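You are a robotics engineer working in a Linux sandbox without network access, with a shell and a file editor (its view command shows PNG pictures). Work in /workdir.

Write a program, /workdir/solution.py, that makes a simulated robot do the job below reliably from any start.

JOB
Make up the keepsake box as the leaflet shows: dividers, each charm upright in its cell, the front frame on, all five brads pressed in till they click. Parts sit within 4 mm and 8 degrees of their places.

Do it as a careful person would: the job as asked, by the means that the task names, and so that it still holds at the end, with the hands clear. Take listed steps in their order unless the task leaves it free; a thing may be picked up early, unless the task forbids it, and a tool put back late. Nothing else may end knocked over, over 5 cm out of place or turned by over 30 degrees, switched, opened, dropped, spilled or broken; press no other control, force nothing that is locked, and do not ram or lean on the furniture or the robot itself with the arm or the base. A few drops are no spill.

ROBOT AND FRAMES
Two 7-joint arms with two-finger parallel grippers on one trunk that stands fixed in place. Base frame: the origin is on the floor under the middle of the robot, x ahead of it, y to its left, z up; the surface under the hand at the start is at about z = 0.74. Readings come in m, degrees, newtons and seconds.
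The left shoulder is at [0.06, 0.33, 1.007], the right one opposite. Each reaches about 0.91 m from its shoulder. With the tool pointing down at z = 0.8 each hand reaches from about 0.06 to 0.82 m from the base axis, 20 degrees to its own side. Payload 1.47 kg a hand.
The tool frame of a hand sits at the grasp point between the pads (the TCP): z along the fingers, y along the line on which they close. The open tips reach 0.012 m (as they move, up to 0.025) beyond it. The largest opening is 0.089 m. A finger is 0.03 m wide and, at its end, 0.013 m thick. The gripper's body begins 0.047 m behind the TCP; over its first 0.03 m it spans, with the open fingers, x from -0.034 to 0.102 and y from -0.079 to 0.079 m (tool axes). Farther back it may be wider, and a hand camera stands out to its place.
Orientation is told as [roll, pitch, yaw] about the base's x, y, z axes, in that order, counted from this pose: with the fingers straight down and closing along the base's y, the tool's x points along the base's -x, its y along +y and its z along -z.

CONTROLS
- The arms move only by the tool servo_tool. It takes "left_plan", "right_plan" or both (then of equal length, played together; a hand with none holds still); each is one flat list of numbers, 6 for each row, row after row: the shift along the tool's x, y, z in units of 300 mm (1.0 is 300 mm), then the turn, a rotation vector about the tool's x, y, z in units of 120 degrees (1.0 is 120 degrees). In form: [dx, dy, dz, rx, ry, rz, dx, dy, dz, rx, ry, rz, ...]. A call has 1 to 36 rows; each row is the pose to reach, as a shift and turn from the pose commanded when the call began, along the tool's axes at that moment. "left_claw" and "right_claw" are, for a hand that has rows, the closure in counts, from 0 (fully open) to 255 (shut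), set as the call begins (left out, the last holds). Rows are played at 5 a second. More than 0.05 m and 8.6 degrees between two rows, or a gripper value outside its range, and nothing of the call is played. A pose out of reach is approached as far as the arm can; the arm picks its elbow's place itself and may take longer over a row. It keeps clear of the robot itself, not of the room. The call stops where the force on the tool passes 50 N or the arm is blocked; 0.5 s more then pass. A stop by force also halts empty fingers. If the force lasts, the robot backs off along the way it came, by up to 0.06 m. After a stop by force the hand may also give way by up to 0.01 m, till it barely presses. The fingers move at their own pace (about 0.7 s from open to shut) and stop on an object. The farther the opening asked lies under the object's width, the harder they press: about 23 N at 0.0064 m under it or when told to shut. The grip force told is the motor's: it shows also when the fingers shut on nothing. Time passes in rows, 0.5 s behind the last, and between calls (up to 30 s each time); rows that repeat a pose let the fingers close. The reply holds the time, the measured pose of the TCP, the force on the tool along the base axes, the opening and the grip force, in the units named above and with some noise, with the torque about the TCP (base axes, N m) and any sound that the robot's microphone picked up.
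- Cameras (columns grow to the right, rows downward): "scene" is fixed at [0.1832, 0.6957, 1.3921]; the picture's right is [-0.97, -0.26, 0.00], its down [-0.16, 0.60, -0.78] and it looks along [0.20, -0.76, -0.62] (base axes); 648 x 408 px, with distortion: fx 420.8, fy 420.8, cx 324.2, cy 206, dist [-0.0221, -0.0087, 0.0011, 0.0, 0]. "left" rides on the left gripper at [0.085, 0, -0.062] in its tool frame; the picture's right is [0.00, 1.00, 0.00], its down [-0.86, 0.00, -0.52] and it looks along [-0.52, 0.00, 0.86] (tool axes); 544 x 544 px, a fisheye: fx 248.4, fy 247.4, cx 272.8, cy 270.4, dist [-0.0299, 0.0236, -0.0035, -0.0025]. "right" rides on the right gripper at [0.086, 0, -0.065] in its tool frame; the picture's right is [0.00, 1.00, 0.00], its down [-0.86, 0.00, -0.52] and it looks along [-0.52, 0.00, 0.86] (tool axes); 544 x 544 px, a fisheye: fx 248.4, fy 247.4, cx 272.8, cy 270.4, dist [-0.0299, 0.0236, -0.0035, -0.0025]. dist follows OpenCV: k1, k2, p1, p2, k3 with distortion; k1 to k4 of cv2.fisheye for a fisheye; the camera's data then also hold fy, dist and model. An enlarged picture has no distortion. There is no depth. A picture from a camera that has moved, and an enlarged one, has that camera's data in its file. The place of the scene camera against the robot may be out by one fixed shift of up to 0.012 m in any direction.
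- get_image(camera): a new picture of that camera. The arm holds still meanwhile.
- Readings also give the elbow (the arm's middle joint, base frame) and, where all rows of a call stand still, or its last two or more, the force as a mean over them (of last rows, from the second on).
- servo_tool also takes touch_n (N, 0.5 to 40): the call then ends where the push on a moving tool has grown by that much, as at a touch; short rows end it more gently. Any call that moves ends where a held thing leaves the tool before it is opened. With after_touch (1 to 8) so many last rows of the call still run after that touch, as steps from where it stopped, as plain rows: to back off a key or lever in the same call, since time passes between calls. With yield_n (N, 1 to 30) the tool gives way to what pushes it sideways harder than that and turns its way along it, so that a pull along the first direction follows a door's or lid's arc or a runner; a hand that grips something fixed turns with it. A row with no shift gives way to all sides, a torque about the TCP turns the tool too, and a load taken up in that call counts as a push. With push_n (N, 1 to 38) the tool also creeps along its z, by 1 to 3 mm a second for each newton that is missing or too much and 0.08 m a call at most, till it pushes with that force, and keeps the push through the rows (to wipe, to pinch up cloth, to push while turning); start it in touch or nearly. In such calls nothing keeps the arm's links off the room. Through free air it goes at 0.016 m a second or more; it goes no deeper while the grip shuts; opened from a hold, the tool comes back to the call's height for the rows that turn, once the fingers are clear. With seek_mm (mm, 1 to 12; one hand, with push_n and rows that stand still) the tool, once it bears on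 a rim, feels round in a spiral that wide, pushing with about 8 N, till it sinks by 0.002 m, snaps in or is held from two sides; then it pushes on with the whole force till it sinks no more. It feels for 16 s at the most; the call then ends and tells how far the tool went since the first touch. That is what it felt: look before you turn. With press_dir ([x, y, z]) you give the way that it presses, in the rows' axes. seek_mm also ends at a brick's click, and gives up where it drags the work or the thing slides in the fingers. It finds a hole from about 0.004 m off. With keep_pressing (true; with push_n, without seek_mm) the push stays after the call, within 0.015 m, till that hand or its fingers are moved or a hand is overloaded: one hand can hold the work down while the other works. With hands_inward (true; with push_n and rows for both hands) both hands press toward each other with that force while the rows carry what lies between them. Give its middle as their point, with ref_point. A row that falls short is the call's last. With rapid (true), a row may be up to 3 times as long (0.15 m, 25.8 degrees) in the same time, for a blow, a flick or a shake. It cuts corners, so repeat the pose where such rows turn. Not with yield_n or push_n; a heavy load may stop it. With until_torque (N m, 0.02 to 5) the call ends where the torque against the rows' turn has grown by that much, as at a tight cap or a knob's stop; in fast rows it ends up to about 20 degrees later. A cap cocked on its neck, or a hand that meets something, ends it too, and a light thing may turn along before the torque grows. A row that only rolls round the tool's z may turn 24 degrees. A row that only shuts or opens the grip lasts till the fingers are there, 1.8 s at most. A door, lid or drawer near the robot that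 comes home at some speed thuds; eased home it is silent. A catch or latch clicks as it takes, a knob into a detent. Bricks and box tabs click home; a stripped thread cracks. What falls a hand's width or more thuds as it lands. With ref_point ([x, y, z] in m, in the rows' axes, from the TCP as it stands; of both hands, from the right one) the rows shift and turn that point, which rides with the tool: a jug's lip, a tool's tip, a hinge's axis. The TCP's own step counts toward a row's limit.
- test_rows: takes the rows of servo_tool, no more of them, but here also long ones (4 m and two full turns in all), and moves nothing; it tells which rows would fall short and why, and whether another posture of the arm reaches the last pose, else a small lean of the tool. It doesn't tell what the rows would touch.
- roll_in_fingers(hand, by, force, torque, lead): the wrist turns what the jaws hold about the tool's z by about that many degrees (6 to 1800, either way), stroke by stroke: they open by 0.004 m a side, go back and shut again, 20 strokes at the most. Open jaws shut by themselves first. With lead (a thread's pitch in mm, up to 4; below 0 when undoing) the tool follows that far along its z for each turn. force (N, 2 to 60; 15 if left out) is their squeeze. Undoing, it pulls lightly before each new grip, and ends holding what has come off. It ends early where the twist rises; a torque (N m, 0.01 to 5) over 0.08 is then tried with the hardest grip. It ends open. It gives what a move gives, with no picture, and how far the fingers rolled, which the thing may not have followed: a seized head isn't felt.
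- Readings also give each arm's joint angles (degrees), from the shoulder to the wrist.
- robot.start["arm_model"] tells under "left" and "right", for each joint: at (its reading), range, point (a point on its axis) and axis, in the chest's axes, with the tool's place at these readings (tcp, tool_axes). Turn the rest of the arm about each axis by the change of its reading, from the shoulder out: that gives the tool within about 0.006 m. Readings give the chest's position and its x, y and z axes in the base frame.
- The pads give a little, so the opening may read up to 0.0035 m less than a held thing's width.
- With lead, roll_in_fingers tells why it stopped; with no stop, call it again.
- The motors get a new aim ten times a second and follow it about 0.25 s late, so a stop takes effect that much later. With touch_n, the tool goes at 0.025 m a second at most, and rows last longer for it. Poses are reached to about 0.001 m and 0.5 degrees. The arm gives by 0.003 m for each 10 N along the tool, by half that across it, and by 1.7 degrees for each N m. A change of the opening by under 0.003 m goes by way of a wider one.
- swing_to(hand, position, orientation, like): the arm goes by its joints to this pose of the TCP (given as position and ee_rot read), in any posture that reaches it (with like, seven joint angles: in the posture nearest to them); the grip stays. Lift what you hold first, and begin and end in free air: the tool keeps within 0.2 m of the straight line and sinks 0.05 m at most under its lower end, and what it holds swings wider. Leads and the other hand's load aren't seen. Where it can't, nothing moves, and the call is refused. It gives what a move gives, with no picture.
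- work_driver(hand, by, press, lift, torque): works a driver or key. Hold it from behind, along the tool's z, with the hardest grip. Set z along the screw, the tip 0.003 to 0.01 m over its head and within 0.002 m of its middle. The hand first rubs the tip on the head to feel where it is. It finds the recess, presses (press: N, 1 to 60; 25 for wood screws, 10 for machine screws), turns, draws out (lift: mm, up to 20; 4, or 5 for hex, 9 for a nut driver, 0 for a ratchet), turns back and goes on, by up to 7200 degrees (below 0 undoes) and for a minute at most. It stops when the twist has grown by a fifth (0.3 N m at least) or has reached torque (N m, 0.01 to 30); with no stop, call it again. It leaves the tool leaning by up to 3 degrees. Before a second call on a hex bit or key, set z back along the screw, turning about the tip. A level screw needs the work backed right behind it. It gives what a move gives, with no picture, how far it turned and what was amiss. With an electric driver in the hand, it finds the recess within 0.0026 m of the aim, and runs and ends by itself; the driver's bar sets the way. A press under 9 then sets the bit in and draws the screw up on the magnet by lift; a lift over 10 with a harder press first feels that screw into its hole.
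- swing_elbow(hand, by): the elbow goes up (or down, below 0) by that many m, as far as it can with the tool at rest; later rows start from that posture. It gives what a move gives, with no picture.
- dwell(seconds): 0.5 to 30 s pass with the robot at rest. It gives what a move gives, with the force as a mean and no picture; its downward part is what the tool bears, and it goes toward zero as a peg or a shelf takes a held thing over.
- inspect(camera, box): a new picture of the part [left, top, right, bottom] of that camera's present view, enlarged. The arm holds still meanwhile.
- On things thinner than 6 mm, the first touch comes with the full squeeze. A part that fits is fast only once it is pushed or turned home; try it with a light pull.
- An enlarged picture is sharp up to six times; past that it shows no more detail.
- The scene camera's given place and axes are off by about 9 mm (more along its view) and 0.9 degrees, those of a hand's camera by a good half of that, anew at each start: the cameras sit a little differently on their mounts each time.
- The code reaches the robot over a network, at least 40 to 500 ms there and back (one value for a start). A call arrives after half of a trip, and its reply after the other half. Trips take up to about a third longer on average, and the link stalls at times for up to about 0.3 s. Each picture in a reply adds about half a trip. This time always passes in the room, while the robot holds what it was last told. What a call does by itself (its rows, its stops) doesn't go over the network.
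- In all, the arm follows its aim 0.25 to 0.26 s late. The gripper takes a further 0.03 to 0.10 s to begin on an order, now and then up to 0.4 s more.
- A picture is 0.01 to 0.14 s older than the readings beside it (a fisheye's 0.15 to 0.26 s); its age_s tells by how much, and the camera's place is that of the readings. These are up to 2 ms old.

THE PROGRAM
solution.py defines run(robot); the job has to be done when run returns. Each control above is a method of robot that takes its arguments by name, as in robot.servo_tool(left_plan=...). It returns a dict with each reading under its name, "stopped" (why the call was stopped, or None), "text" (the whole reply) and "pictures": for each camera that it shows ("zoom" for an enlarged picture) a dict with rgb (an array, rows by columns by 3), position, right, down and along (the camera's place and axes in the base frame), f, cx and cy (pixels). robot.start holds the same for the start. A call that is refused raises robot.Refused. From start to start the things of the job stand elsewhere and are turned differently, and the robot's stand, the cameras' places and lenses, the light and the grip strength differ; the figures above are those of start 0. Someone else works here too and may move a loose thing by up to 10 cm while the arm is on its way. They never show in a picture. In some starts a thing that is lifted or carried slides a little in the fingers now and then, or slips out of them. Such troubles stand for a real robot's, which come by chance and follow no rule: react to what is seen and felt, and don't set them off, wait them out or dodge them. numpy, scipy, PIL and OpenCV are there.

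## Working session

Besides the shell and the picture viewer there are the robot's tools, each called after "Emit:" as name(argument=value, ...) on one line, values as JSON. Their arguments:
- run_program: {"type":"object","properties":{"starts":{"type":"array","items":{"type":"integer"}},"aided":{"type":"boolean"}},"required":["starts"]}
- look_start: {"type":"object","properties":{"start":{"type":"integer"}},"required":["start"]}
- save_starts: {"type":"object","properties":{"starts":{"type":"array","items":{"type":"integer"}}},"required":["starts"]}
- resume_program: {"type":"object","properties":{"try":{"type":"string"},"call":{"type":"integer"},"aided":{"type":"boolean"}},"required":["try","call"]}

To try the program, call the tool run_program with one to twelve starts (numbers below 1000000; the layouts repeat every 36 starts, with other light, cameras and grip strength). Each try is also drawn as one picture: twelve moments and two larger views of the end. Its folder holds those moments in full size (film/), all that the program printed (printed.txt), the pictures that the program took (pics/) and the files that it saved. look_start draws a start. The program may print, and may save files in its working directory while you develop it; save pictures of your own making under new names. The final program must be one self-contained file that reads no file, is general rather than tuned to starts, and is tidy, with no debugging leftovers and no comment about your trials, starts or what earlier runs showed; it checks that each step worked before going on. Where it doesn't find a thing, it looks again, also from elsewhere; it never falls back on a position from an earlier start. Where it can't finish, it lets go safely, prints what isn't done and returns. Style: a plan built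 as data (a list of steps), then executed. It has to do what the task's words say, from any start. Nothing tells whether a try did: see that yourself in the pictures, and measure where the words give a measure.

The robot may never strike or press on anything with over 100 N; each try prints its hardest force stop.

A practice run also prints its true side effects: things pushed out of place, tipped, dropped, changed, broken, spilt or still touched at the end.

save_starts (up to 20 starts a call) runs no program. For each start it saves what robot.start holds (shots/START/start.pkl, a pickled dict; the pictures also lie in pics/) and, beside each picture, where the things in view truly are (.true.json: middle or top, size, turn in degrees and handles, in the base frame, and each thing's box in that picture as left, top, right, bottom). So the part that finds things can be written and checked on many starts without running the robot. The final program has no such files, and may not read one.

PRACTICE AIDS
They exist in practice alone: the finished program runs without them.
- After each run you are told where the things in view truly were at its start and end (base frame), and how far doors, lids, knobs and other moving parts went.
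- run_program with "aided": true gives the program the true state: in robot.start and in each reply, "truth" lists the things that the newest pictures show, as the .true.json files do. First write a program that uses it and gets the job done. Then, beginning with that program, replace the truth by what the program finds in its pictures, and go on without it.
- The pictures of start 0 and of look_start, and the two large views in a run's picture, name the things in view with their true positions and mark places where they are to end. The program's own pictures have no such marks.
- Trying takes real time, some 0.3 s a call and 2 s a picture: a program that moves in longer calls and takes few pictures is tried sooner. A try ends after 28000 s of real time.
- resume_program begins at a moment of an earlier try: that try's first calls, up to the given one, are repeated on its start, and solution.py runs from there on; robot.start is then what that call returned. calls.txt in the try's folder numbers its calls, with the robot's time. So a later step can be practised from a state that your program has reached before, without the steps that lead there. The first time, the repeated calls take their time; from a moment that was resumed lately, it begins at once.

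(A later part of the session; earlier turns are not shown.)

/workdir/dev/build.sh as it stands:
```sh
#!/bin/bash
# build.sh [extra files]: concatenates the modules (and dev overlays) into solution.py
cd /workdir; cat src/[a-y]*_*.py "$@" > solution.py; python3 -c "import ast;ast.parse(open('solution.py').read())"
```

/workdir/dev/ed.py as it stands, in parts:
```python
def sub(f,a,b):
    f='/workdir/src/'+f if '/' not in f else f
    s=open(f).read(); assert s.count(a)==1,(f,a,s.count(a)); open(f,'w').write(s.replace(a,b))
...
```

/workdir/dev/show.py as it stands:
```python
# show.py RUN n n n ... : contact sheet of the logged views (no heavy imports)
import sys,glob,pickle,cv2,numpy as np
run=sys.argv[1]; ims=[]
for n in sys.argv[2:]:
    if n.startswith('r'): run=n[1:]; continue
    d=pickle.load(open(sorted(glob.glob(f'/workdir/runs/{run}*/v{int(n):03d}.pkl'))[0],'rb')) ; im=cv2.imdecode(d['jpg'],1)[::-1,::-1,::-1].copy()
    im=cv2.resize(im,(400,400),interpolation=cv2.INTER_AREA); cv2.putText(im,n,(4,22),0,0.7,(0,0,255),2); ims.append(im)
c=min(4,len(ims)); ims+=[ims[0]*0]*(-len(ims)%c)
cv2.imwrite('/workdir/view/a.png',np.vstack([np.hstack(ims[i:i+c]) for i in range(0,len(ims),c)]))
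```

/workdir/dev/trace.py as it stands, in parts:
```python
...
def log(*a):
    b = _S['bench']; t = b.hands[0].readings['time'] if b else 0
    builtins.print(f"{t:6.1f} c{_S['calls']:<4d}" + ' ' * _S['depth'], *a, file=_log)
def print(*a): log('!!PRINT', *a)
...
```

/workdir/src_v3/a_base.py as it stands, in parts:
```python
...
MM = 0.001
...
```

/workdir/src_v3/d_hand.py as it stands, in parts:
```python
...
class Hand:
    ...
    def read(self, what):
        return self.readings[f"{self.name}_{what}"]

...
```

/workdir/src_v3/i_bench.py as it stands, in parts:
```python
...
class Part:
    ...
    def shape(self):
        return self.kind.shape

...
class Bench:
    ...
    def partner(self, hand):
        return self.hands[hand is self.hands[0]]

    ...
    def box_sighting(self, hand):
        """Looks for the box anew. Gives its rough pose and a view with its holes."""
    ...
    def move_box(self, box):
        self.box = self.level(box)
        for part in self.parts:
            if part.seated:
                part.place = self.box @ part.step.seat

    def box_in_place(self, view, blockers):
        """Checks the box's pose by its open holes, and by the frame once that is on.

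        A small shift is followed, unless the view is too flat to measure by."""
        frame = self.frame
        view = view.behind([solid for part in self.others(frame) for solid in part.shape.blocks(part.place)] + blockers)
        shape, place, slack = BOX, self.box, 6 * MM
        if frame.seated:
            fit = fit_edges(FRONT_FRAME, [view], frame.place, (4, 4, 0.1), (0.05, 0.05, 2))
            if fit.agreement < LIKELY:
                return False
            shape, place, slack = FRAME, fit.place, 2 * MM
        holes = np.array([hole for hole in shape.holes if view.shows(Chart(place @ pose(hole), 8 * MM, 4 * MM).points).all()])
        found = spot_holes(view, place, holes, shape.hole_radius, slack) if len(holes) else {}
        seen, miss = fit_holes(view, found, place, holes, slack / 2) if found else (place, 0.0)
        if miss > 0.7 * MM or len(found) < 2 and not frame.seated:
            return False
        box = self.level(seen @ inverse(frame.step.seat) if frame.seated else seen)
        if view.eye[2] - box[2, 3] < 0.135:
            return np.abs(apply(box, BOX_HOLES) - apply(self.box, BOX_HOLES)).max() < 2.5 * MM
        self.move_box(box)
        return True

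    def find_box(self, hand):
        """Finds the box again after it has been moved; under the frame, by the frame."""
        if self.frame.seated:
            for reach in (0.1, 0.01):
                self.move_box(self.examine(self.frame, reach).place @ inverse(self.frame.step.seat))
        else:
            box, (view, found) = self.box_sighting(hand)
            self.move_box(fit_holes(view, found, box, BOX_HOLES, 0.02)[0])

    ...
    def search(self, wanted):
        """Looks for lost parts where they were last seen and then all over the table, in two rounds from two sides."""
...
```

```bash
cd /workdir; sed -n 124,164p runs/020_start31/log.txt | cut -c1-190; python3 dev/show.py 020_start31 75 77 78 79 80 81 82 83
```

```text
 287.6 c177  install #### front frame
 287.6 c177   =next_move right cost 1.7 w 24 slant 0->0 final True goal (0.0 0.0 17.0 h0.0 l0.0) tip [-81.9 -28.5   4. ] cpu 0.4
 287.6 c177   pick front frame (5.3 243.1 0.0 h-0.1 l0.0)
 300.2 c181    hoverfit v74 q 0.99 (5.1 243.7 -0.2 h0.0 l0.8)
 304.0 c182      > r servo_tool {'touch_n': 4.0} tool (-76.1 215.5 30.0 h90.0 l0.7) w 32.4 F [-1.3, -0.1, 0.0]  []
 307.5 c184   =pick True w 23.4 cpu 0.2
 310.7 c188   hold v76 q [0.77, 0.79, 0.58, 0.49, 0.79, 0.59, 0.48, 0.57, 0.47, 0.45] moved [ 0.4 -0.3  0.6] [ 0.7 -0.1  0.1]
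 310.7 c188    =fit_holes 1 (1.5 0.2 0.0 h0.0 l0.0) mis 0.00 cpu 0.0
 310.7 c188   =box_in_place v75 False cpu 1.6
 310.7 c188   find_box 
 315.9 c191    =spot_box 2.21 cpu 0.6
 322.3 c195    =spot_box 2.07 cpu 0.5
 328.3 c199    =spot_box 2.37 cpu 0.7
 334.5 c203    =spot_box 3.16 cpu 0.6
 334.5 c204  !!PRINT front frame: the box's holes are not to be seen
 334.5 c204  free_hands 
 334.5 c204   put_aside 
 334.5 c204    =release_pose tool (-72.0 192.6 30.7 h90.1 l0.6) lift 0 cpu 0.0
 334.5 c204    set_down 
 344.9 c207     hold v85 q [0.79, 0.81, 0.57, 0.49, 0.82, 0.62, 0.52, 0.68, 0.47, 0.44] moved [-0.1 -0.6  1.1] [-0.   0.1  0.3]
 344.9 c207     =release_pose tool (-72.4 192.0 31.7 h90.5 l0.5) lift 0 cpu 0.0
 349.2 c208       > r servo_tool {'touch_n': 4.0} tool (-72.7 192.0 31.2 h90.1 l0.6) w 23.4 F [-0.5, -0.1, -1.3]  []
 349.2 c208     let_go 
 359.5 c216     =fit front frame v[86, 87] q 0.83 (8.6 220.5 0.1 h0.1 l0.0) cpu 0.5
 359.5 c216  install #### front frame
 359.5 c216   =next_move right cost 1.7 w 24 slant 0->0 final True goal (0.0 0.0 17.0 h0.0 l0.0) tip [-81.9  28.5   4. ] cpu 0.5
 359.5 c216   pick front frame (8.6 220.5 0.1 h0.1 l0.0)
 366.0 c220    hoverfit v88 q 0.91 (8.9 220.5 -0.2 h0.0 l0.5)
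 369.6 c221      > r servo_tool {'touch_n': 4.0} tool (-72.7 248.3 30.0 h89.7 l0.1) w 32.0 F [0.3, 0.6, -0.7]  []
 373.1 c223   =pick True w 23.7 cpu 0.2
 376.1 c227   hold v90 q [0.76, 0.75, 0.32, 0.43, 0.76, 0.25, 0.51, 0.57, 0.28, 0.52] moved [ 0.6 -0.2  0.2] [0.3 0.1 0.4]
 376.1 c227    =fit_holes 2 (1.6 -0.6 -0.0 h0.5 l0.0) mis 0.06 cpu 0.0
 376.1 c227    move_box (1.6 -0.6 0.0 h0.5 l0.0)
 376.1 c227   =box_in_place v89 True cpu 1.7
 376.1 c227   =release_pose tool (-82.2 27.7 47.1 h90.1 l0.2) lift 0 cpu 0.0
 381.0 c228     > r servo_tool {'touch_n': 4.0} tool (-82.4 28.1 72.5 h90.0 l0.3) w 23.7 F [-0.6, 0.9, -0.6]  []
 384.7 c229     > r servo_tool {'touch_n': 4.0} tool (-82.7 28.7 49.6 h89.8 l0.2) w 23.7 F [-1.0, 0.2, 0.9] row 15 (right hand): TOUCH []
 385.7 c230     > r servo_tool {'touch_n': 4.0} tool (-83.1 28.5 47.0 h90.0 l0.3) w 23.7 F [-1.2, 1.0, -0.9]  []
 385.7 c230   let_go 
 395.5 c238   =fit front frame v[91, 92] q 0.90 (-1.3 0.4 17.2 h-0.2 l0.0) cpu 0.5
 395.5 c238   move_box (-1.3 0.4 0.2 h-0.2 l0.0)
```

View /workdir/view/a.png

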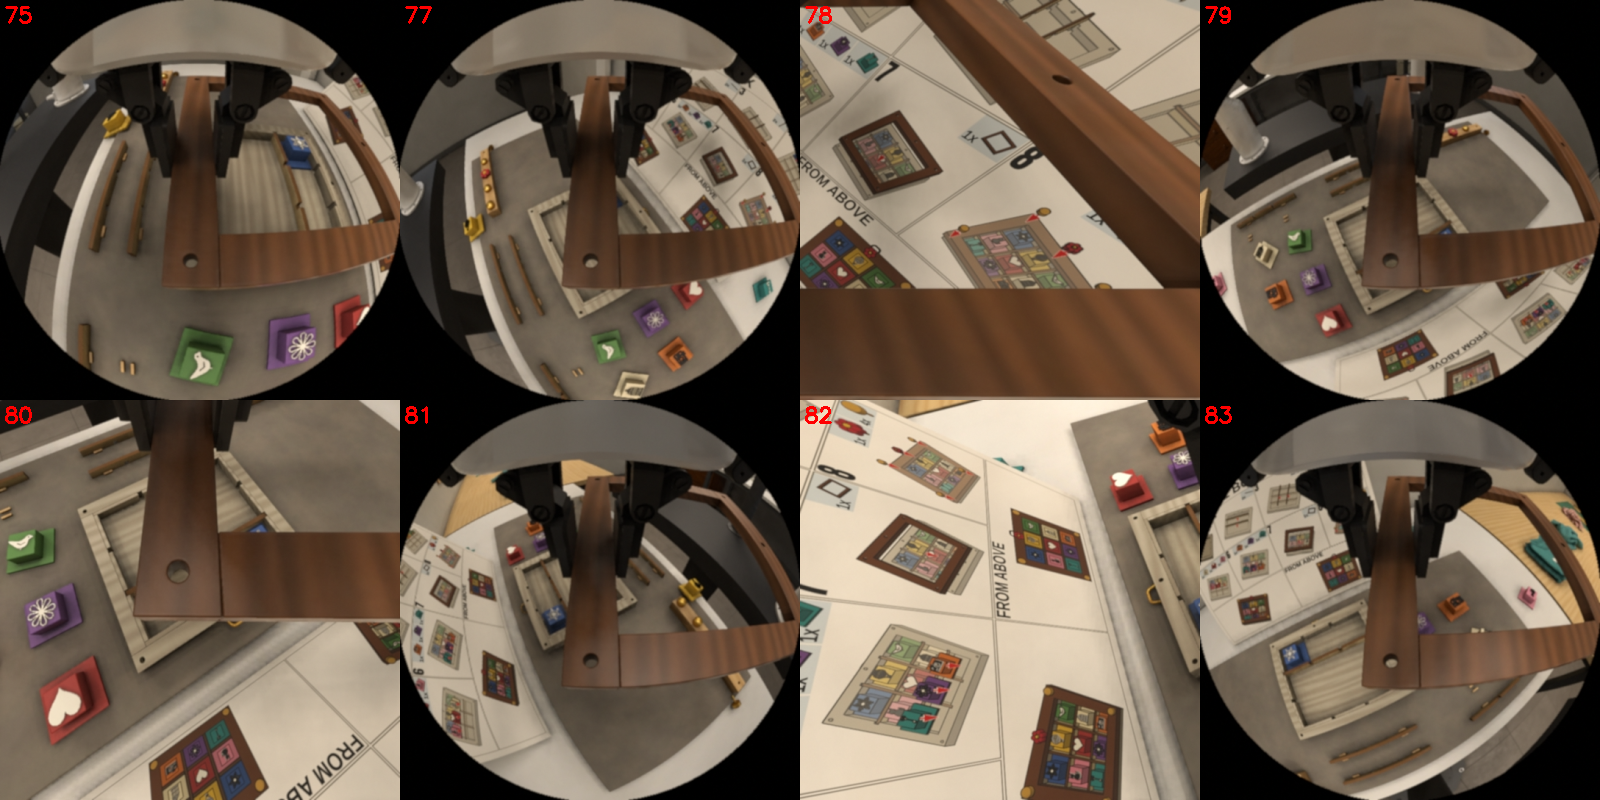

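```bash
cd /workdir; python3 - <<'E'
import glob,re,collections,numpy as np
S=collections.defaultdict(list)
for f in glob.glob('runs/01[78]_start*/log.txt'):
    step=''; held=False
    for l in open(f):
        if '####' in l: step=l.split('#### ')[1].strip()
        if '=pick True' in l: held=True
        if 'let_go' in l or 'PRINT' in l: held=False
        m=re.search(r'=fit_holes (\d) \((\S+) (\S+) \S+ h(\S+) ',l)
        if m:
            k='divider' if 'divider' in step and 'check' not in step else 'charm' if 'charm' in step and 'check' not in step else 'brad' if 'brad' in step else step
            S[(k,held,int(m[1]))].append([float(m[2]),float(m[3]),float(m[4])])
for k in sorted(S):
    a=np.abs(np.array(S[k])); print(k,len(a),np.percentile(a,50,axis=0).round(1),np.percentile(a,90,axis=0).round(1))
E
```

```text
('brad', False, 1) 9 [0.8 0.6 0.1] [0.9 1.5 0.6]
('brad', False, 2) 10 [0.6 0.2 0.2] [0.9 0.9 0.4]
('brad', False, 4) 5 [0.2 0.4 0.1] [0.6 0.5 0.2]
('brad', True, 1) 6 [1.  1.4 0.3] [2.7 2.6 0.5]
('brad', True, 2) 8 [0.6 0.7 0.1] [1.  1.1 0.3]
('brad', True, 3) 7 [0.2 0.5 0.1] [1.  0.8 0.1]
('brad', True, 4) 5 [0.3 0.4 0. ] [0.3 0.6 0.1]
('brad', True, 5) 2 [0.4 0.1 0. ] [0.5 0.2 0. ]
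('charm', False, 2) 10 [0.3 0.3 0. ] [0.5 0.5 0.1]
('charm', False, 3) 51 [0.2 0.2 0. ] [0.6 0.5 0.1]
('charm', False, 4) 10 [0.1 0.4 0. ] [0.4 1.4 0.2]
('charm', False, 5) 12 [0.2 0.3 0. ] [0.2 0.5 0.1]
('charm', True, 2) 14 [0.2 0.2 0. ] [0.4 0.7 0.2]
('charm', True, 3) 49 [0.3 0.4 0. ] [0.8 0.9 0.1]
('charm', True, 4) 10 [0.4 0.2 0. ] [0.6 0.4 0.1]
('charm', True, 5) 7 [0.2 0.5 0. ] [0.4 0.8 0.1]
('check the dividers and charms', False, 3) 3 [0.  0.1 0. ] [0.1 0.3 0.1]
('check the dividers and charms', False, 4) 3 [0.3 0.1 0. ] [0.6 0.5 0.1]
('check the dividers and charms', False, 5) 7 [0.1 0.1 0. ] [0.5 0.5 0.1]
('divider', False, 2) 3 [0.6 0.7 0. ] [1.1 3.  0.1]
('divider', False, 3) 45 [0.3 0.5 0.1] [0.9 1.2 0.3]
('divider', False, 4) 15 [0.4 0.4 0.1] [1.4 1.2 0.1]
('divider', False, 5) 1 [0.2 0.4 0. ] [0.2 0.4 0. ]
('divider', True, 3) 42 [0.3 0.2 0. ] [0.5 0.3 0.1]
('divider', True, 4) 20 [0.2 0.2 0. ] [0.4 0.7 0. ]
('divider', True, 5) 2 [0.1 0.4 0. ] [0.1 0.7 0.1]
('front frame', True, 2) 1 [1.4 0.  0.2] [1.4 0.  0.2]
('front frame', True, 3) 1 [0.  0.5 0.2] [0.  0.5 0.2]
('front frame', True, 4) 4 [0.3 0.2 0. ] [0.6 0.4 0.1]
```

```bash
cd /workdir; python3 - <<'E'
exec(open('/workdir/dev/ed.py').read())
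sub('i_bench.py','''        if miss > 0.7 * MM or len(found) < 2 and not frame.seated:
            return False''','''        if miss > 0.7 * MM or len(found) < min(2, len(holes) / 2) and not frame.seated:
            return False''')
sub('i_bench.py','''        if view.eye[2] - box[2, 3] < 0.135:''','''        if view.eye[2] - box[2, 3] < 0.135 or len(found) < 3 and not frame.seated:''')
sub('i_bench.py','''A small shift is followed, unless the view is too flat to measure by.''','''A small shift is followed, unless the view is too flat or shows too little to measure by.''')
sub('i_bench.py','''            box, (view, found) = self.box_sighting(hand)
            self.move_box(''','''            blinded = hand.load is not None and not hand.load.part.shape.small
            box, (view, found) = self.box_sighting(self.partner(hand) if blinded else hand)
            self.move_box(''')
E
echo "TRIES = 6" > /tmp/cfg.py; dev/build.sh dev/trace.py /tmp/cfg.py; rm -rf src_v3; cp -r src src_v3
```

```text
(no output)
```

Emit:
run_program(starts=[1,4,8,14,21,25,27,29,31,33,34,35])

```text
start 1: the program ran to its end; ended at 1471 s after 708 calls; force stops 0; side effects: none; picture: runs/021_start1/film.png
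truly, at the start (base frame, m): long divider middle [0.449, -0.28, 0.756], turned -90.0 degrees; long divider middle [0.407, -0.28, 0.756], turned -90.0 degrees; short divider middle [0.449, -0.045, 0.756], turned -90.0 degrees; short divider middle [0.407, -0.045, 0.756], turned -90.0 degrees; blue snowflake mount middle [0.551, -0.472, 0.753], turned 54.0 degrees; yellow balloon mount middle [0.515, -0.205, 0.762], turned -90.0 degrees; green bird mount middle [0.573, -0.364, 0.762], turned -144.0 degrees; pink cat mount middle [0.666, -0.455, 0.753], turned 105.0 degrees; red heart mount middle [0.787, -0.298, 0.753], turned 17.0 degrees; cream birdcage mount middle [0.515, -0.286, 0.762], turned -91.0 degrees; teal key mount middle [0.441, -0.477, 0.753], turned -95.0 degrees; purple flower mount middle [0.584, -0.187, 0.762], turned 4.0 degrees; orange camera mount middle [0.663, -0.253, 0.762], turned -41.0 degrees; front frame middle [0.593, 0.198, 0.757], turned -90.0 degrees; brass brad middle [0.431, 0.29, 0.766], turned -90.0 degrees; brass brad middle [0.431, 0.243, 0.766], turned -90.0 degrees
truly, at the end (base frame, m): long divider middle [0.612, -0.046, 0.761], turned -90.0 degrees; long divider middle [0.562, -0.046, 0.761], turned -90.0 degrees; short divider middle [0.587, -0.017, 0.761], turned -180.0 degrees; short divider middle [0.587, -0.074, 0.761], turned 0.0 degrees; blue snowflake mount middle [0.635, 0.011, 0.767], turned -90.0 degrees; yellow balloon mount middle [0.636, -0.046, 0.767], turned -90.0 degrees; green bird mount middle [0.637, -0.102, 0.767], turned -89.0 degrees; pink cat mount middle [0.587, 0.011, 0.767], turned -90.0 degrees; red heart mount middle [0.587, -0.047, 0.767], turned -90.0 degrees; cream birdcage mount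 middle [0.588, -0.102, 0.767], turned -89.0 degrees; teal key mount middle [0.539, 0.012, 0.767], turned -90.0 degrees; purple flower mount middle [0.538, -0.046, 0.767], turned -90.0 degrees; orange camera mount middle [0.539, -0.104, 0.767], turned -89.0 degrees; front frame middle [0.586, -0.046, 0.774], turned -90.0 degrees; brass brad middle [0.505, 0.048, 0.779], turned -180.0 degrees; brass brad middle [0.669, -0.139, 0.779], turned -121.0 degrees

start 4: the program ran to its end; ended at 1098 s after 565 calls; force stops 0; side effects: none; picture: runs/021_start4/film.png
truly, at the start (base frame, m): long divider middle [0.399, -0.28, 0.756], turned -90.0 degrees; long divider middle [0.357, -0.28, 0.756], turned -90.0 degrees; short divider middle [0.399, -0.045, 0.756], turned -90.0 degrees; short divider middle [0.357, -0.045, 0.756], turned -90.0 degrees; blue snowflake mount middle [0.769, -0.359, 0.753], turned -55.0 degrees; yellow balloon mount middle [0.465, -0.205, 0.762], turned -90.0 degrees; green bird mount middle [0.558, -0.192, 0.762], turned 93.0 degrees; pink cat mount middle [0.38, -0.431, 0.758], turned -107.0 degrees; red heart mount middle [0.642, -0.374, 0.762], turned -33.0 degrees; cream birdcage mount middle [0.465, -0.286, 0.762], turned -91.0 degrees; teal key mount middle [0.565, -0.468, 0.753], turned 72.0 degrees; purple flower mount middle [0.697, -0.476, 0.753], turned -144.0 degrees; orange camera mount middle [0.549, -0.357, 0.762], turned -59.0 degrees; front frame middle [0.543, 0.198, 0.757], turned -90.0 degrees; brass brad middle [0.394, 0.317, 0.751], turned 25.0 degrees; brass brad middle [0.381, 0.243, 0.766], turned -90.0 degrees
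truly, at the end (base frame, m): long divider middle [0.561, -0.038, 0.761], turned -89.0 degrees; long divider middle [0.512, -0.039, 0.761], turned -89.0 degrees; short divider middle [0.536, -0.01, 0.761], turned -179.0 degrees; short divider middle [0.537, -0.067, 0.761], turned 1.0 degrees; blue snowflake mount middle [0.584, 0.018, 0.767], turned -89.0 degrees; yellow balloon mount middle [0.585, -0.038, 0.767], turned -89.0 degrees; green bird mount middle [0.586, -0.096, 0.767], turned -89.0 degrees; pink cat mount middle [0.536, 0.017, 0.767], turned -89.0 degrees; red heart mount middle [0.536, -0.038, 0.767], turned -89.0 degrees; cream birdcage mount middle [0.538, -0.095, 0.767], turned -89.0 degrees; teal key mount middle [0.486, 0.019, 0.767], turned -89.0 degrees; purple flower mount middle [0.486, -0.041, 0.767], turned -89.0 degrees; orange camera mount middle [0.49, -0.097, 0.767], turned -89.0 degrees; front frame middle [0.536, -0.038, 0.774], turned -89.0 degrees; brass brad middle [0.456, -0.134, 0.779], turned -68.0 degrees; brass brad middle [0.453, 0.054, 0.779], turned 46.0 degrees

start 8: the program ran to its end; ended at 1121 s after 523 calls; force stops 0; side effects: none; picture: runs/021_start8/film.png
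truly, at the start (base frame, m): long divider middle [0.349, -0.28, 0.756], turned -90.0 degrees; long divider middle [0.307, -0.28, 0.756], turned -90.0 degrees; short divider middle [0.349, -0.045, 0.756], turned -90.0 degrees; short divider middle [0.307, -0.045, 0.756], turned -90.0 degrees; blue snowflake mount middle [0.707, -0.304, 0.753], turned 170.0 degrees; yellow balloon mount middle [0.398, -0.207, 0.762], turned -99.0 degrees; green bird mount middle [0.632, -0.384, 0.758], turned 57.0 degrees; pink cat mount middle [0.476, -0.377, 0.762], turned -129.0 degrees; red heart mount middle [0.547, -0.272, 0.762], turned -145.0 degrees; cream birdcage mount middle [0.469, -0.28, 0.762], turned 172.0 degrees; teal key mount middle [0.372, -0.482, 0.753], turned -66.0 degrees; purple flower mount middle [0.399, -0.353, 0.762], turned -154.0 degrees; orange camera mount middle [0.519, -0.457, 0.753], turned 104.0 degrees; front frame middle [0.493, 0.198, 0.757], turned -90.0 degrees; brass brad middle [0.331, 0.29, 0.766], turned -90.0 degrees; brass brad middle [0.331, 0.243, 0.766], turned -90.0 degrees
truly, at the end (base frame, m): long divider middle [0.513, -0.044, 0.761], turned -90.0 degrees; long divider middle [0.464, -0.044, 0.761], turned -90.0 degrees; short divider middle [0.488, -0.016, 0.761], turned -180.0 degrees; short divider middle [0.488, -0.073, 0.761], turned -179.0 degrees; blue snowflake mount middle [0.536, 0.013, 0.767], turned 91.0 degrees; yellow balloon mount middle [0.538, -0.044, 0.767], turned -89.0 degrees; green bird mount middle [0.539, -0.101, 0.767], turned -89.0 degrees; pink cat mount middle [0.489, 0.012, 0.767], turned -89.0 degrees; red heart mount middle [0.488, -0.044, 0.767], turned -89.0 degrees; cream birdcage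 mount middle [0.488, -0.101, 0.767], turned -89.0 degrees; teal key mount middle [0.438, 0.012, 0.767], turned -90.0 degrees; purple flower mount middle [0.438, -0.045, 0.767], turned 90.0 degrees; orange camera mount middle [0.439, -0.103, 0.767], turned -89.0 degrees; front frame middle [0.489, -0.044, 0.774], turned -89.0 degrees; brass brad middle [0.407, -0.139, 0.779], turned -44.0 degrees; brass brad middle [0.406, 0.049, 0.779], turned 46.0 degrees

start 14: the program ran to its end; ended at 1765 s after 819 calls; force stops 0; side effects: none; picture: runs/021_start14/film.png
truly, at the start (base frame, m): long divider middle [0.499, -0.18, 0.756], turned -90.0 degrees; long divider middle [0.457, -0.18, 0.756], turned -90.0 degrees; short divider middle [0.499, 0.055, 0.756], turned -90.0 degrees; short divider middle [0.457, 0.055, 0.756], turned -90.0 degrees; blue snowflake mount middle [0.613, -0.259, 0.762], turned 157.0 degrees; yellow balloon mount middle [0.484, -0.379, 0.753], turned 169.0 degrees; green bird mount middle [0.719, -0.153, 0.762], turned -133.0 degrees; pink cat mount middle [0.782, -0.313, 0.753], turned 80.0 degrees; red heart mount middle [0.637, -0.113, 0.762], turned -178.0 degrees; cream birdcage mount middle [0.894, -0.18, 0.753], turned -154.0 degrees; teal key mount middle [0.562, -0.169, 0.762], turned -115.0 degrees; purple flower mount middle [0.628, -0.409, 0.753], turned 107.0 degrees; orange camera mount middle [0.704, -0.369, 0.753], turned 45.0 degrees; front frame middle [0.643, 0.298, 0.757], turned -90.0 degrees; brass brad middle [0.481, 0.39, 0.766], turned -90.0 degrees; brass brad middle [0.481, 0.343, 0.766], turned -90.0 degrees
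truly, at the end (base frame, m): long divider middle [0.665, 0.057, 0.761], turned -90.0 degrees; long divider middle [0.615, 0.057, 0.761], turned -90.0 degrees; short divider middle [0.64, 0.086, 0.761], turned 0.0 degrees; short divider middle [0.64, 0.028, 0.761], turned 0.0 degrees; blue snowflake mount middle [0.688, 0.113, 0.767], turned 91.0 degrees; yellow balloon mount middle [0.689, 0.058, 0.767], turned -89.0 degrees; green bird mount middle [0.689, 0.001, 0.767], turned -90.0 degrees; pink cat mount middle [0.639, 0.115, 0.767], turned -90.0 degrees; red heart mount middle [0.64, 0.057, 0.767], turned -89.0 degrees; cream birdcage mount middle [0.639, 0.0, 0.767], turned -90.0 degrees; teal key mount middle [0.59, 0.114, 0.767], turned -90.0 degrees; purple flower mount middle [0.59, 0.058, 0.767], turned -90.0 degrees; orange camera mount middle [0.59, -0.001, 0.767], turned -90.0 degrees; front frame middle [0.641, 0.057, 0.774], turned -90.0 degrees; brass brad middle [0.559, -0.038, 0.779], turned -1.0 degrees; brass brad middle [0.557, 0.15, 0.779], turned 30.0 degrees

start 21: the program ran to its end; ended at 970 s after 535 calls; force stops 0; side effects: none; picture: runs/021_start21/film.png
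truly, at the start (base frame, m): long divider middle [0.299, -0.23, 0.756], turned -90.0 degrees; long divider middle [0.257, -0.23, 0.756], turned -90.0 degrees; short divider middle [0.299, 0.005, 0.756], turned -90.0 degrees; short divider middle [0.257, 0.005, 0.756], turned -90.0 degrees; blue snowflake mount middle [0.44, -0.446, 0.753], turned -108.0 degrees; yellow balloon mount middle [0.365, -0.155, 0.762], turned -90.0 degrees; green bird mount middle [0.653, -0.351, 0.753], turned -94.0 degrees; pink cat mount middle [0.371, -0.288, 0.762], turned 87.0 degrees; red heart mount middle [0.443, -0.245, 0.762], turned -139.0 degrees; cream birdcage mount middle [0.242, -0.36, 0.761], turned -91.0 degrees; teal key mount middle [0.429, -0.361, 0.761], turned -7.0 degrees; purple flower mount middle [0.441, -0.165, 0.762], turned 33.0 degrees; orange camera mount middle [0.583, -0.306, 0.757], turned -77.0 degrees; front frame middle [0.443, 0.248, 0.757], turned -90.0 degrees; brass brad middle [0.281, 0.34, 0.766], turned -90.0 degrees; brass brad middle [0.281, 0.293, 0.766], turned -90.0 degrees
truly, at the end (base frame, m): long divider middle [0.464, 0.006, 0.761], turned -90.0 degrees; long divider middle [0.415, 0.006, 0.761], turned -90.0 degrees; short divider middle [0.439, 0.034, 0.761], turned -180.0 degrees; short divider middle [0.439, -0.023, 0.761], turned -180.0 degrees; blue snowflake mount middle [0.487, 0.064, 0.767], turned 90.0 degrees; yellow balloon mount middle [0.489, 0.006, 0.767], turned -90.0 degrees; green bird mount middle [0.488, -0.051, 0.767], turned -90.0 degrees; pink cat mount middle [0.439, 0.063, 0.767], turned -89.0 degrees; red heart mount middle [0.438, 0.006, 0.767], turned -89.0 degrees; cream birdcage mount middle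 [0.441, -0.052, 0.767], turned -89.0 degrees; teal key mount middle [0.391, 0.063, 0.767], turned -90.0 degrees; purple flower mount middle [0.39, 0.005, 0.767], turned -90.0 degrees; orange camera mount middle [0.391, -0.052, 0.767], turned -89.0 degrees; front frame middle [0.44, 0.006, 0.774], turned -90.0 degrees; brass brad middle [0.358, -0.089, 0.779], turned 150.0 degrees; brass brad middle [0.357, 0.099, 0.779], turned -105.0 degrees

start 25: the program ran to its end; ended at 1048 s after 554 calls; force stops 0; side effects: none; picture: runs/021_start25/film.png
truly, at the start (base frame, m): long divider middle [0.449, -0.23, 0.756], turned -90.0 degrees; long divider middle [0.407, -0.23, 0.756], turned -90.0 degrees; short divider middle [0.449, 0.005, 0.756], turned -90.0 degrees; short divider middle [0.407, 0.005, 0.756], turned -90.0 degrees; blue snowflake mount middle [0.647, -0.319, 0.762], turned 88.0 degrees; yellow balloon mount middle [0.522, -0.256, 0.762], turned -159.0 degrees; green bird mount middle [0.516, -0.159, 0.762], turned -102.0 degrees; pink cat mount middle [0.464, -0.421, 0.753], turned -25.0 degrees; red heart mount middle [0.824, -0.262, 0.753], turned -76.0 degrees; cream birdcage mount middle [0.758, -0.317, 0.753], turned 86.0 degrees; teal key mount middle [0.83, -0.346, 0.753], turned 146.0 degrees; purple flower mount middle [0.551, -0.325, 0.762], turned -88.0 degrees; orange camera mount middle [0.618, -0.189, 0.762], turned 130.0 degrees; front frame middle [0.593, 0.248, 0.757], turned -90.0 degrees; brass brad middle [0.429, 0.355, 0.766], turned -55.0 degrees; brass brad middle [0.431, 0.293, 0.766], turned -90.0 degrees
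truly, at the end (base frame, m): long divider middle [0.612, 0.006, 0.761], turned -89.0 degrees; long divider middle [0.563, 0.006, 0.761], turned -90.0 degrees; short divider middle [0.588, 0.035, 0.761], turned -179.0 degrees; short divider middle [0.588, -0.022, 0.761], turned -179.0 degrees; blue snowflake mount middle [0.637, 0.065, 0.767], turned 91.0 degrees; yellow balloon mount middle [0.636, 0.008, 0.767], turned -90.0 degrees; green bird mount middle [0.638, -0.051, 0.767], turned -90.0 degrees; pink cat mount middle [0.588, 0.063, 0.767], turned -90.0 degrees; red heart mount middle [0.588, 0.007, 0.767], turned -90.0 degrees; cream birdcage mount middle [0.588, -0.05, 0.767], turned -90.0 degrees; teal key mount middle [0.539, 0.063, 0.767], turned -90.0 degrees; purple flower mount middle [0.538, 0.005, 0.767], turned 91.0 degrees; orange camera mount middle [0.539, -0.052, 0.767], turned -89.0 degrees; front frame middle [0.588, 0.007, 0.774], turned -89.0 degrees; brass brad middle [0.507, -0.089, 0.779], turned -5.0 degrees; brass brad middle [0.505, 0.099, 0.779], turned -147.0 degrees

start 27: the program ran to its end; ended at 1301 s after 661 calls; force stops 0; side effects: none; picture: runs/021_start27/film.png
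truly, at the start (base frame, m): long divider middle [0.499, -0.18, 0.756], turned -90.0 degrees; long divider middle [0.457, -0.18, 0.756], turned -90.0 degrees; short divider middle [0.499, 0.055, 0.756], turned -90.0 degrees; short divider middle [0.457, 0.055, 0.756], turned -90.0 degrees; blue snowflake mount middle [0.676, -0.276, 0.762], turned 74.0 degrees; yellow balloon mount middle [0.714, -0.103, 0.762], turned 66.0 degrees; green bird mount middle [0.812, -0.271, 0.753], turned -108.0 degrees; pink cat mount middle [0.524, -0.32, 0.758], turned -178.0 degrees; red heart mount middle [0.588, -0.394, 0.753], turned -122.0 degrees; cream birdcage mount middle [0.551, -0.206, 0.762], turned -157.0 degrees; teal key mount middle [0.846, -0.355, 0.753], turned -156.0 degrees; purple flower mount middle [0.558, -0.137, 0.762], turned -82.0 degrees; orange camera mount middle [0.704, -0.203, 0.762], turned -87.0 degrees; front frame middle [0.643, 0.298, 0.757], turned -90.0 degrees; brass brad middle [0.481, 0.39, 0.766], turned -90.0 degrees; brass brad middle [0.481, 0.343, 0.766], turned -90.0 degrees
truly, at the end (base frame, m): long divider middle [0.67, 0.056, 0.761], turned -91.0 degrees; long divider middle [0.621, 0.057, 0.761], turned -91.0 degrees; short divider middle [0.646, 0.085, 0.761], turned -1.0 degrees; short divider middle [0.644, 0.028, 0.761], turned -1.0 degrees; blue snowflake mount middle [0.696, 0.111, 0.767], turned 88.0 degrees; yellow balloon mount middle [0.694, 0.056, 0.767], turned -91.0 degrees; green bird mount middle [0.692, -0.002, 0.767], turned -91.0 degrees; pink cat mount middle [0.647, 0.114, 0.767], turned -91.0 degrees; red heart mount middle [0.645, 0.056, 0.767], turned -91.0 degrees; cream birdcage mount middle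 [0.644, -0.001, 0.767], turned -91.0 degrees; teal key mount middle [0.598, 0.113, 0.767], turned -91.0 degrees; purple flower mount middle [0.596, 0.058, 0.767], turned 89.0 degrees; orange camera mount middle [0.596, 0.0, 0.767], turned -91.0 degrees; front frame middle [0.646, 0.057, 0.774], turned -91.0 degrees; brass brad middle [0.565, 0.152, 0.779], turned -122.0 degrees; brass brad middle [0.725, -0.039, 0.779], turned 120.0 degrees

start 29: the program ran to its end; ended at 1117 s after 587 calls; force stops 0; side effects: none; picture: runs/021_start29/film.png
truly, at the start (base frame, m): long divider middle [0.349, -0.23, 0.756], turned -90.0 degrees; long divider middle [0.288, -0.235, 0.756], turned -79.0 degrees; short divider middle [0.349, 0.005, 0.756], turned -90.0 degrees; short divider middle [0.307, 0.005, 0.756], turned -90.0 degrees; blue snowflake mount middle [0.567, -0.145, 0.762], turned -127.0 degrees; yellow balloon mount middle [0.39, -0.136, 0.762], turned -96.0 degrees; green bird mount middle [0.5, -0.23, 0.762], turned -12.0 degrees; pink cat mount middle [0.726, -0.328, 0.753], turned 143.0 degrees; red heart mount middle [0.63, -0.276, 0.758], turned -175.0 degrees; cream birdcage mount middle [0.436, -0.247, 0.762], turned 92.0 degrees; teal key mount middle [0.422, -0.348, 0.762], turned -155.0 degrees; purple flower mount middle [0.508, -0.408, 0.753], turned -83.0 degrees; orange camera mount middle [0.528, -0.311, 0.762], turned 12.0 degrees; front frame middle [0.493, 0.248, 0.757], turned -90.0 degrees; brass brad middle [0.331, 0.34, 0.766], turned -90.0 degrees; brass brad middle [0.331, 0.293, 0.766], turned -90.0 degrees
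truly, at the end (base frame, m): long divider middle [0.514, -0.001, 0.761], turned -92.0 degrees; long divider middle [0.464, 0.0, 0.761], turned -92.0 degrees; short divider middle [0.49, 0.028, 0.761], turned 179.0 degrees; short divider middle [0.488, -0.029, 0.761], turned 179.0 degrees; blue snowflake mount middle [0.541, 0.055, 0.767], turned -92.0 degrees; yellow balloon mount middle [0.538, -0.003, 0.767], turned -92.0 degrees; green bird mount middle [0.537, -0.058, 0.767], turned -91.0 degrees; pink cat mount middle [0.492, 0.055, 0.767], turned -91.0 degrees; red heart mount middle [0.489, 0.0, 0.767], turned -91.0 degrees; cream birdcage mount middle [0.489, -0.058, 0.767], turned -91.0 degrees; teal key mount middle [0.441, 0.057, 0.767], turned -91.0 degrees; purple flower mount middle [0.439, 0.0, 0.767], turned 88.0 degrees; orange camera mount middle [0.438, -0.058, 0.767], turned -92.0 degrees; front frame middle [0.49, 0.0, 0.774], turned -91.0 degrees; brass brad middle [0.405, -0.093, 0.779], turned 148.0 degrees; brass brad middle [0.41, 0.095, 0.779], turned -152.0 degrees

start 31: the program ran to its end; ended at 1148 s after 599 calls; force stops 0; side effects: none; picture: runs/021_start31/film.png
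truly, at the start (base frame, m): long divider middle [0.399, -0.28, 0.756], turned -90.0 degrees; long divider middle [0.357, -0.28, 0.756], turned -90.0 degrees; short divider middle [0.399, -0.045, 0.756], turned -90.0 degrees; short divider middle [0.357, -0.045, 0.756], turned -90.0 degrees; blue snowflake mount middle [0.57, -0.41, 0.761], turned -38.0 degrees; yellow balloon mount middle [0.321, 0.088, 0.76], turned 0.0 degrees; green bird mount middle [0.462, -0.21, 0.762], turned 75.0 degrees; pink cat mount middle [0.465, -0.475, 0.753], turned 19.0 degrees; red heart mount middle [0.615, -0.205, 0.762], turned -89.0 degrees; cream birdcage mount middle [0.455, -0.292, 0.762], turned 44.0 degrees; teal key mount middle [0.764, -0.333, 0.753], turned -22.0 degrees; purple flower mount middle [0.54, -0.205, 0.762], turned -93.0 degrees; orange camera mount middle [0.54, -0.286, 0.762], turned -87.0 degrees; front frame middle [0.543, 0.198, 0.757], turned -90.0 degrees; brass brad middle [0.396, 0.32, 0.75], turned 176.0 degrees; brass brad middle [0.381, 0.243, 0.766], turned -90.0 degrees
truly, at the end (base frame, m): long divider middle [0.569, -0.043, 0.761], turned -89.0 degrees; long divider middle [0.52, -0.044, 0.761], turned 91.0 degrees; short divider middle [0.544, -0.014, 0.761], turned -178.0 degrees; short divider middle [0.545, -0.072, 0.761], turned 1.0 degrees; blue snowflake mount middle [0.591, 0.015, 0.767], turned -89.0 degrees; yellow balloon mount middle [0.594, -0.04, 0.767], turned -88.0 degrees; green bird mount middle [0.595, -0.1, 0.767], turned -89.0 degrees; pink cat mount middle [0.544, 0.014, 0.767], turned -89.0 degrees; red heart mount middle [0.544, -0.043, 0.767], turned -89.0 degrees; cream birdcage mount middle [0.546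, -0.1, 0.767], turned -89.0 degrees; teal key mount middle [0.493, 0.013, 0.767], turned -89.0 degrees; purple flower mount middle [0.497, -0.044, 0.767], turned 91.0 degrees; orange camera mount middle [0.497, -0.102, 0.767], turned -88.0 degrees; front frame middle [0.545, -0.042, 0.774], turned -89.0 degrees; brass brad middle [0.464, -0.139, 0.779], turned 164.0 degrees; brass brad middle [0.46, 0.049, 0.779], turned 46.0 degrees

start 33: the program ran to its end; ended at 1232 s after 638 calls; force stops 0; side effects: none; picture: runs/021_start33/film.png
truly, at the start (base frame, m): long divider middle [0.449, -0.28, 0.756], turned -90.0 degrees; long divider middle [0.407, -0.28, 0.756], turned -90.0 degrees; short divider middle [0.449, -0.045, 0.756], turned -90.0 degrees; short divider middle [0.407, -0.045, 0.756], turned -90.0 degrees; blue snowflake mount middle [0.681, -0.511, 0.753], turned -96.0 degrees; yellow balloon mount middle [0.575, -0.194, 0.762], turned 84.0 degrees; green bird mount middle [0.823, -0.34, 0.753], turned 172.0 degrees; pink cat mount middle [0.487, -0.315, 0.762], turned 96.0 degrees; red heart mount middle [0.611, -0.274, 0.762], turned 111.0 degrees; cream birdcage mount middle [0.585, -0.379, 0.762], turned 70.0 degrees; teal key mount middle [0.603, -0.489, 0.753], turned 174.0 degrees; purple flower mount middle [0.433, -0.459, 0.753], turned 79.0 degrees; orange camera mount middle [0.494, -0.239, 0.762], turned 85.0 degrees; front frame middle [0.587, 0.215, 0.757], turned -163.0 degrees; brass brad middle [0.431, 0.29, 0.766], turned -90.0 degrees; brass brad middle [0.431, 0.243, 0.766], turned -90.0 degrees
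truly, at the end (base frame, m): long divider middle [0.613, -0.045, 0.761], turned -91.0 degrees; long divider middle [0.564, -0.045, 0.761], turned -91.0 degrees; short divider middle [0.589, -0.016, 0.761], turned -1.0 degrees; short divider middle [0.588, -0.073, 0.761], turned 179.0 degrees; blue snowflake mount middle [0.637, 0.011, 0.767], turned 89.0 degrees; yellow balloon mount middle [0.636, -0.044, 0.767], turned -91.0 degrees; green bird mount middle [0.637, -0.104, 0.767], turned -92.0 degrees; pink cat mount middle [0.59, 0.011, 0.767], turned -91.0 degrees; red heart mount middle [0.589, -0.046, 0.767], turned -91.0 degrees; cream birdcage mount middle [0.587, -0.102, 0.767], turned -91.0 degrees; teal key mount middle [0.541, 0.013, 0.767], turned -91.0 degrees; purple flower mount middle [0.539, -0.044, 0.767], turned -91.0 degrees; orange camera mount middle [0.539, -0.102, 0.767], turned -91.0 degrees; front frame middle [0.589, -0.045, 0.774], turned -91.0 degrees; brass brad middle [0.505, -0.137, 0.779], turned 73.0 degrees; brass brad middle [0.508, 0.05, 0.779], turned 45.0 degrees

start 34: the program ran to its end; ended at 953 s after 502 calls; force stops 0; side effects: none; picture: runs/021_start34/film.png
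truly, at the start (base frame, m): long divider middle [0.449, -0.23, 0.756], turned -90.0 degrees; long divider middle [0.407, -0.23, 0.756], turned -90.0 degrees; short divider middle [0.449, 0.005, 0.756], turned -90.0 degrees; short divider middle [0.407, 0.005, 0.756], turned -90.0 degrees; blue snowflake mount middle [0.728, -0.394, 0.753], turned 114.0 degrees; yellow balloon mount middle [0.772, -0.302, 0.753], turned 9.0 degrees; green bird mount middle [0.607, -0.412, 0.753], turned 45.0 degrees; pink cat mount middle [0.651, -0.252, 0.762], turned -83.0 degrees; red heart mount middle [0.665, -0.155, 0.762], turned -89.0 degrees; cream birdcage mount middle [0.49, -0.405, 0.753], turned 150.0 degrees; teal key mount middle [0.514, -0.262, 0.762], turned 38.0 degrees; purple flower mount middle [0.59, -0.155, 0.762], turned -93.0 degrees; orange camera mount middle [0.505, -0.152, 0.762], turned -148.0 degrees; front frame middle [0.593, 0.248, 0.757], turned -90.0 degrees; brass brad middle [0.431, 0.34, 0.766], turned -90.0 degrees; brass brad middle [0.431, 0.293, 0.766], turned -90.0 degrees
truly, at the end (base frame, m): long divider middle [0.612, 0.004, 0.761], turned -90.0 degrees; long divider middle [0.563, 0.004, 0.761], turned -90.0 degrees; short divider middle [0.588, 0.033, 0.761], turned 180.0 degrees; short divider middle [0.587, -0.025, 0.761], turned 180.0 degrees; blue snowflake mount middle [0.638, 0.061, 0.767], turned 90.0 degrees; yellow balloon mount middle [0.637, 0.003, 0.767], turned -91.0 degrees; green bird mount middle [0.638, -0.053, 0.767], turned -90.0 degrees; pink cat mount middle [0.588, 0.06, 0.767], turned -90.0 degrees; red heart mount middle [0.587, 0.003, 0.767], turned -90.0 degrees; cream birdcage mount middle [0.588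, -0.052, 0.767], turned -90.0 degrees; teal key mount middle [0.538, 0.062, 0.767], turned -90.0 degrees; purple flower mount middle [0.539, 0.003, 0.767], turned 90.0 degrees; orange camera mount middle [0.538, -0.054, 0.767], turned -90.0 degrees; front frame middle [0.588, 0.003, 0.774], turned -90.0 degrees; brass brad middle [0.505, -0.09, 0.779], turned -153.0 degrees; brass brad middle [0.506, 0.098, 0.779], turned -150.0 degrees

start 35: the program ran to its end; ended at 1226 s after 647 calls; force stops 0; side effects: none; picture: runs/021_start35/film.png
truly, at the start (base frame, m): long divider middle [0.399, -0.23, 0.756], turned -90.0 degrees; long divider middle [0.357, -0.23, 0.756], turned -90.0 degrees; short divider middle [0.399, 0.005, 0.756], turned -90.0 degrees; short divider middle [0.357, 0.005, 0.756], turned -90.0 degrees; blue snowflake mount middle [0.63, -0.429, 0.753], turned -92.0 degrees; yellow balloon mount middle [0.529, -0.415, 0.753], turned -119.0 degrees; green bird mount middle [0.383, -0.377, 0.758], turned 45.0 degrees; pink cat mount middle [0.487, -0.161, 0.762], turned 151.0 degrees; red heart mount middle [0.615, -0.155, 0.762], turned -89.0 degrees; cream birdcage mount middle [0.465, -0.236, 0.762], turned -91.0 degrees; teal key mount middle [0.596, -0.319, 0.762], turned 48.0 degrees; purple flower mount middle [0.75, -0.27, 0.753], turned 176.0 degrees; orange camera mount middle [0.54, -0.236, 0.762], turned -87.0 degrees; front frame middle [0.543, 0.248, 0.757], turned -90.0 degrees; brass brad middle [0.381, 0.34, 0.766], turned -90.0 degrees; brass brad middle [0.395, 0.294, 0.766], turned -18.0 degrees
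truly, at the end (base frame, m): long divider middle [0.563, 0.003, 0.761], turned -90.0 degrees; long divider middle [0.514, 0.003, 0.761], turned -90.0 degrees; short divider middle [0.539, 0.031, 0.761], turned 180.0 degrees; short divider middle [0.539, -0.026, 0.761], turned 180.0 degrees; blue snowflake mount middle [0.587, 0.058, 0.767], turned 90.0 degrees; yellow balloon mount middle [0.588, 0.003, 0.767], turned -90.0 degrees; green bird mount middle [0.587, -0.055, 0.767], turned -90.0 degrees; pink cat mount middle [0.539, 0.06, 0.767], turned -90.0 degrees; red heart mount middle [0.539, 0.002, 0.767], turned -91.0 degrees; cream birdcage mount middle [0.539, -0.054, 0.767], turned -90.0 degrees; teal key mount middle [0.49, 0.06, 0.767], turned -90.0 degrees; purple flower mount middle [0.488, 0.002, 0.767], turned 90.0 degrees; orange camera mount middle [0.489, -0.054, 0.767], turned -90.0 degrees; front frame middle [0.538, 0.003, 0.774], turned -90.0 degrees; brass brad middle [0.457, 0.098, 0.779], turned -149.0 degrees; brass brad middle [0.62, -0.091, 0.779], turned 86.0 degrees
```

```bash
cd /workdir; for d in runs/021_start*; do echo "== $d snaps $(grep -c snap $d/log.txt) pops $(grep -c "pop" $d/log.txt) $(grep '!!END' $d/log.txt | cut -c14-)"; grep '!!PRINT\|!!CRASH\| drag \|hand_over\|press_home\|find_box' $d/log.txt | cut -c1-150; done; ls runs/021_start1 | grep -v "^[sv][0-9]"; ls runs/021_start1/film
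```

```text
== runs/021_start1 snaps 5 pops 0 !!END cpu 410 pictures 220 done 25/25
 369.2 c205  !!PRINT right short divider: the short divider slipped out of the fingers
 396.1 c222   drag 
 456.8 c247   hand_over 
 704.2 c377  !!PRINT birdcage charm: the birdcage charm slipped out of the fingers
 921.8 c481  !!PRINT flower brad: the flower brad slipped out of the fingers
1043.7 c523  !!PRINT flower brad: the flower brad slipped out of the fingers
1150.0 c573   press_home 
1322.7 c652  !!PRINT near right brad: the fingers did not close on the brass brad
== runs/021_start14 snaps 5 pops 0 !!END cpu 556 pictures 254 done 22/25
 418.0 c226  !!PRINT right short divider: the short divider slipped out of the fingers
 515.9 c279   find_box 
 931.9 c464  !!PRINT check the dividers and charms: out of place: key charm
1202.3 c582   press_home 
1405.0 c684  !!PRINT check the whole box: out of place: short divider, short divider
1423.6 c690   drag 
1423.6 c690  !!PRINT left short divider: the fingertips cannot be set on the short divider
1450.2 c702   drag 
1450.2 c702  !!PRINT left short divider: the fingertips cannot be set on the short divider
1487.8 c715   drag 
1487.8 c715  !!PRINT right short divider: the fingertips cannot be set on the short divider
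1548.3 c746  !!PRINT check the whole box: out of place: short divider
1659.9 c789  !!PRINT check the whole box: out of place: long divider
1683.3 c795   drag 
1683.3 c795  !!PRINT far long divider: the fingertips cannot be set on the long divider
1711.9 c801   drag 
1711.9 c801  !!PRINT far long divider: the fingertips cannot be set on the long divider
1724.3 c807   drag 
1724.3 c807  !!PRINT far long divider: the fingertips cannot be set on the long divider
1737.4 c813   drag 
1737.4 c813  !!PRINT far long divider: the fingertips cannot be set on the long divider
1764.4 c819   drag 
1764.4 c819  !!PRINT far long divider: the fingertips cannot be set on the long divider
1764.4 c819  !!PRINT Not done: far long divider, check the whole box, clear the hands
== runs/021_start21 snaps 5 pops 0 !!END cpu 228 pictures 171 done 25/25
 446.3 c265  !!PRINT bird charm: the fingers did not close on the bird charm
== runs/021_start25 snaps 5 pops 0 !!END cpu 265 pictures 177 done 25/25
 895.7 c497   press_home 
== runs/021_start27 snaps 5 pops 0 !!END cpu 384 pictures 205 done 25/25
 471.3 c258   find_box 
1092.1 c573   press_home 
1160.7 c610  !!PRINT check the whole box: out of place: short divider
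1188.3 c616   drag 
1188.3 c616  !!PRINT right short divider: the fingertips cannot be set on the short divider
1202.9 c622   drag 
1202.9 c622  !!PRINT right short divider: the fingertips cannot be set on the short divider
== runs/021_start29 snaps 5 pops 0 !!END cpu 235 pictures 183 done 25/25
 422.6 c241  !!PRINT balloon charm: the fingers did not close on the balloon charm
 508.2 c295  !!PRINT bird charm: the fingers met something on their way to the bird charm
 523.0 c303  !!PRINT bird charm: the bird charm slipped out of the fingers
 579.3 c321   hand_over 
== runs/021_start31 snaps 5 pops 0 !!END cpu 300 pictures 188 done 25/25
 464.6 c249   find_box 
 841.7 c441  !!PRINT front frame: the front frame does not sit right
 857.2 c452   find_box 
 878.8 c461  !!PRINT front frame: the front frame slipped out of the fingers
1109.1 c584   press_home 
== runs/021_start33 snaps 5 pops 0 !!END cpu 284 pictures 191 done 25/25
 283.1 c172  !!PRINT left short divider: the short divider slipped out of the fingers
 312.8 c189   drag 
 357.8 c214   drag 
 402.6 c238   drag 
 463.0 c272  !!PRINT left short divider: the fingers did not close on the short divider
== runs/021_start34 snaps 5 pops 0 !!END cpu 195 pictures 161 done 25/25
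 573.5 c319  !!PRINT flower charm: the flower charm slipped out of the fingers
 757.2 c407  !!PRINT far left brad: the brass brad slipped out of the fingers
== runs/021_start35 snaps 5 pops 0 !!END cpu 317 pictures 206 done 25/25
 300.5 c183  !!PRINT right short divider: the short divider slipped out of the fingers
 742.5 c416  !!PRINT front frame: the front frame slipped out of the fingers
 907.3 c504   press_home 
1063.0 c573  !!PRINT near right brad: the brass brad slipped out of the fingers
1139.2 c620  !!PRINT check the whole box: out of place: short divider
1174.0 c626   drag 
1174.0 c626  !!PRINT left short divider: the fingertips cannot be set on the short divider
== runs/021_start4 snaps 5 pops 0 !!END cpu 255 pictures 174 done 25/25
 765.1 c407  !!PRINT front frame: the fingers met something on their way to the front frame
1039.8 c544   press_home 
== runs/021_start8 snaps 5 pops 0 !!END cpu 243 pictures 168 done 25/25
1013.5 c502  !!PRINT check the whole box: out of place: short divider
calls.txt
film
film.png
log.txt
pics
printed.txt
solution.py
00_0s.png
01_42s.png
02_100s.png
03_160s.png
04_233s.png
05_332s.png
06_525s.png
07_728s.png
08_900s.png
09_1057s.png
10_1311s.png
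11_1471s.png
```

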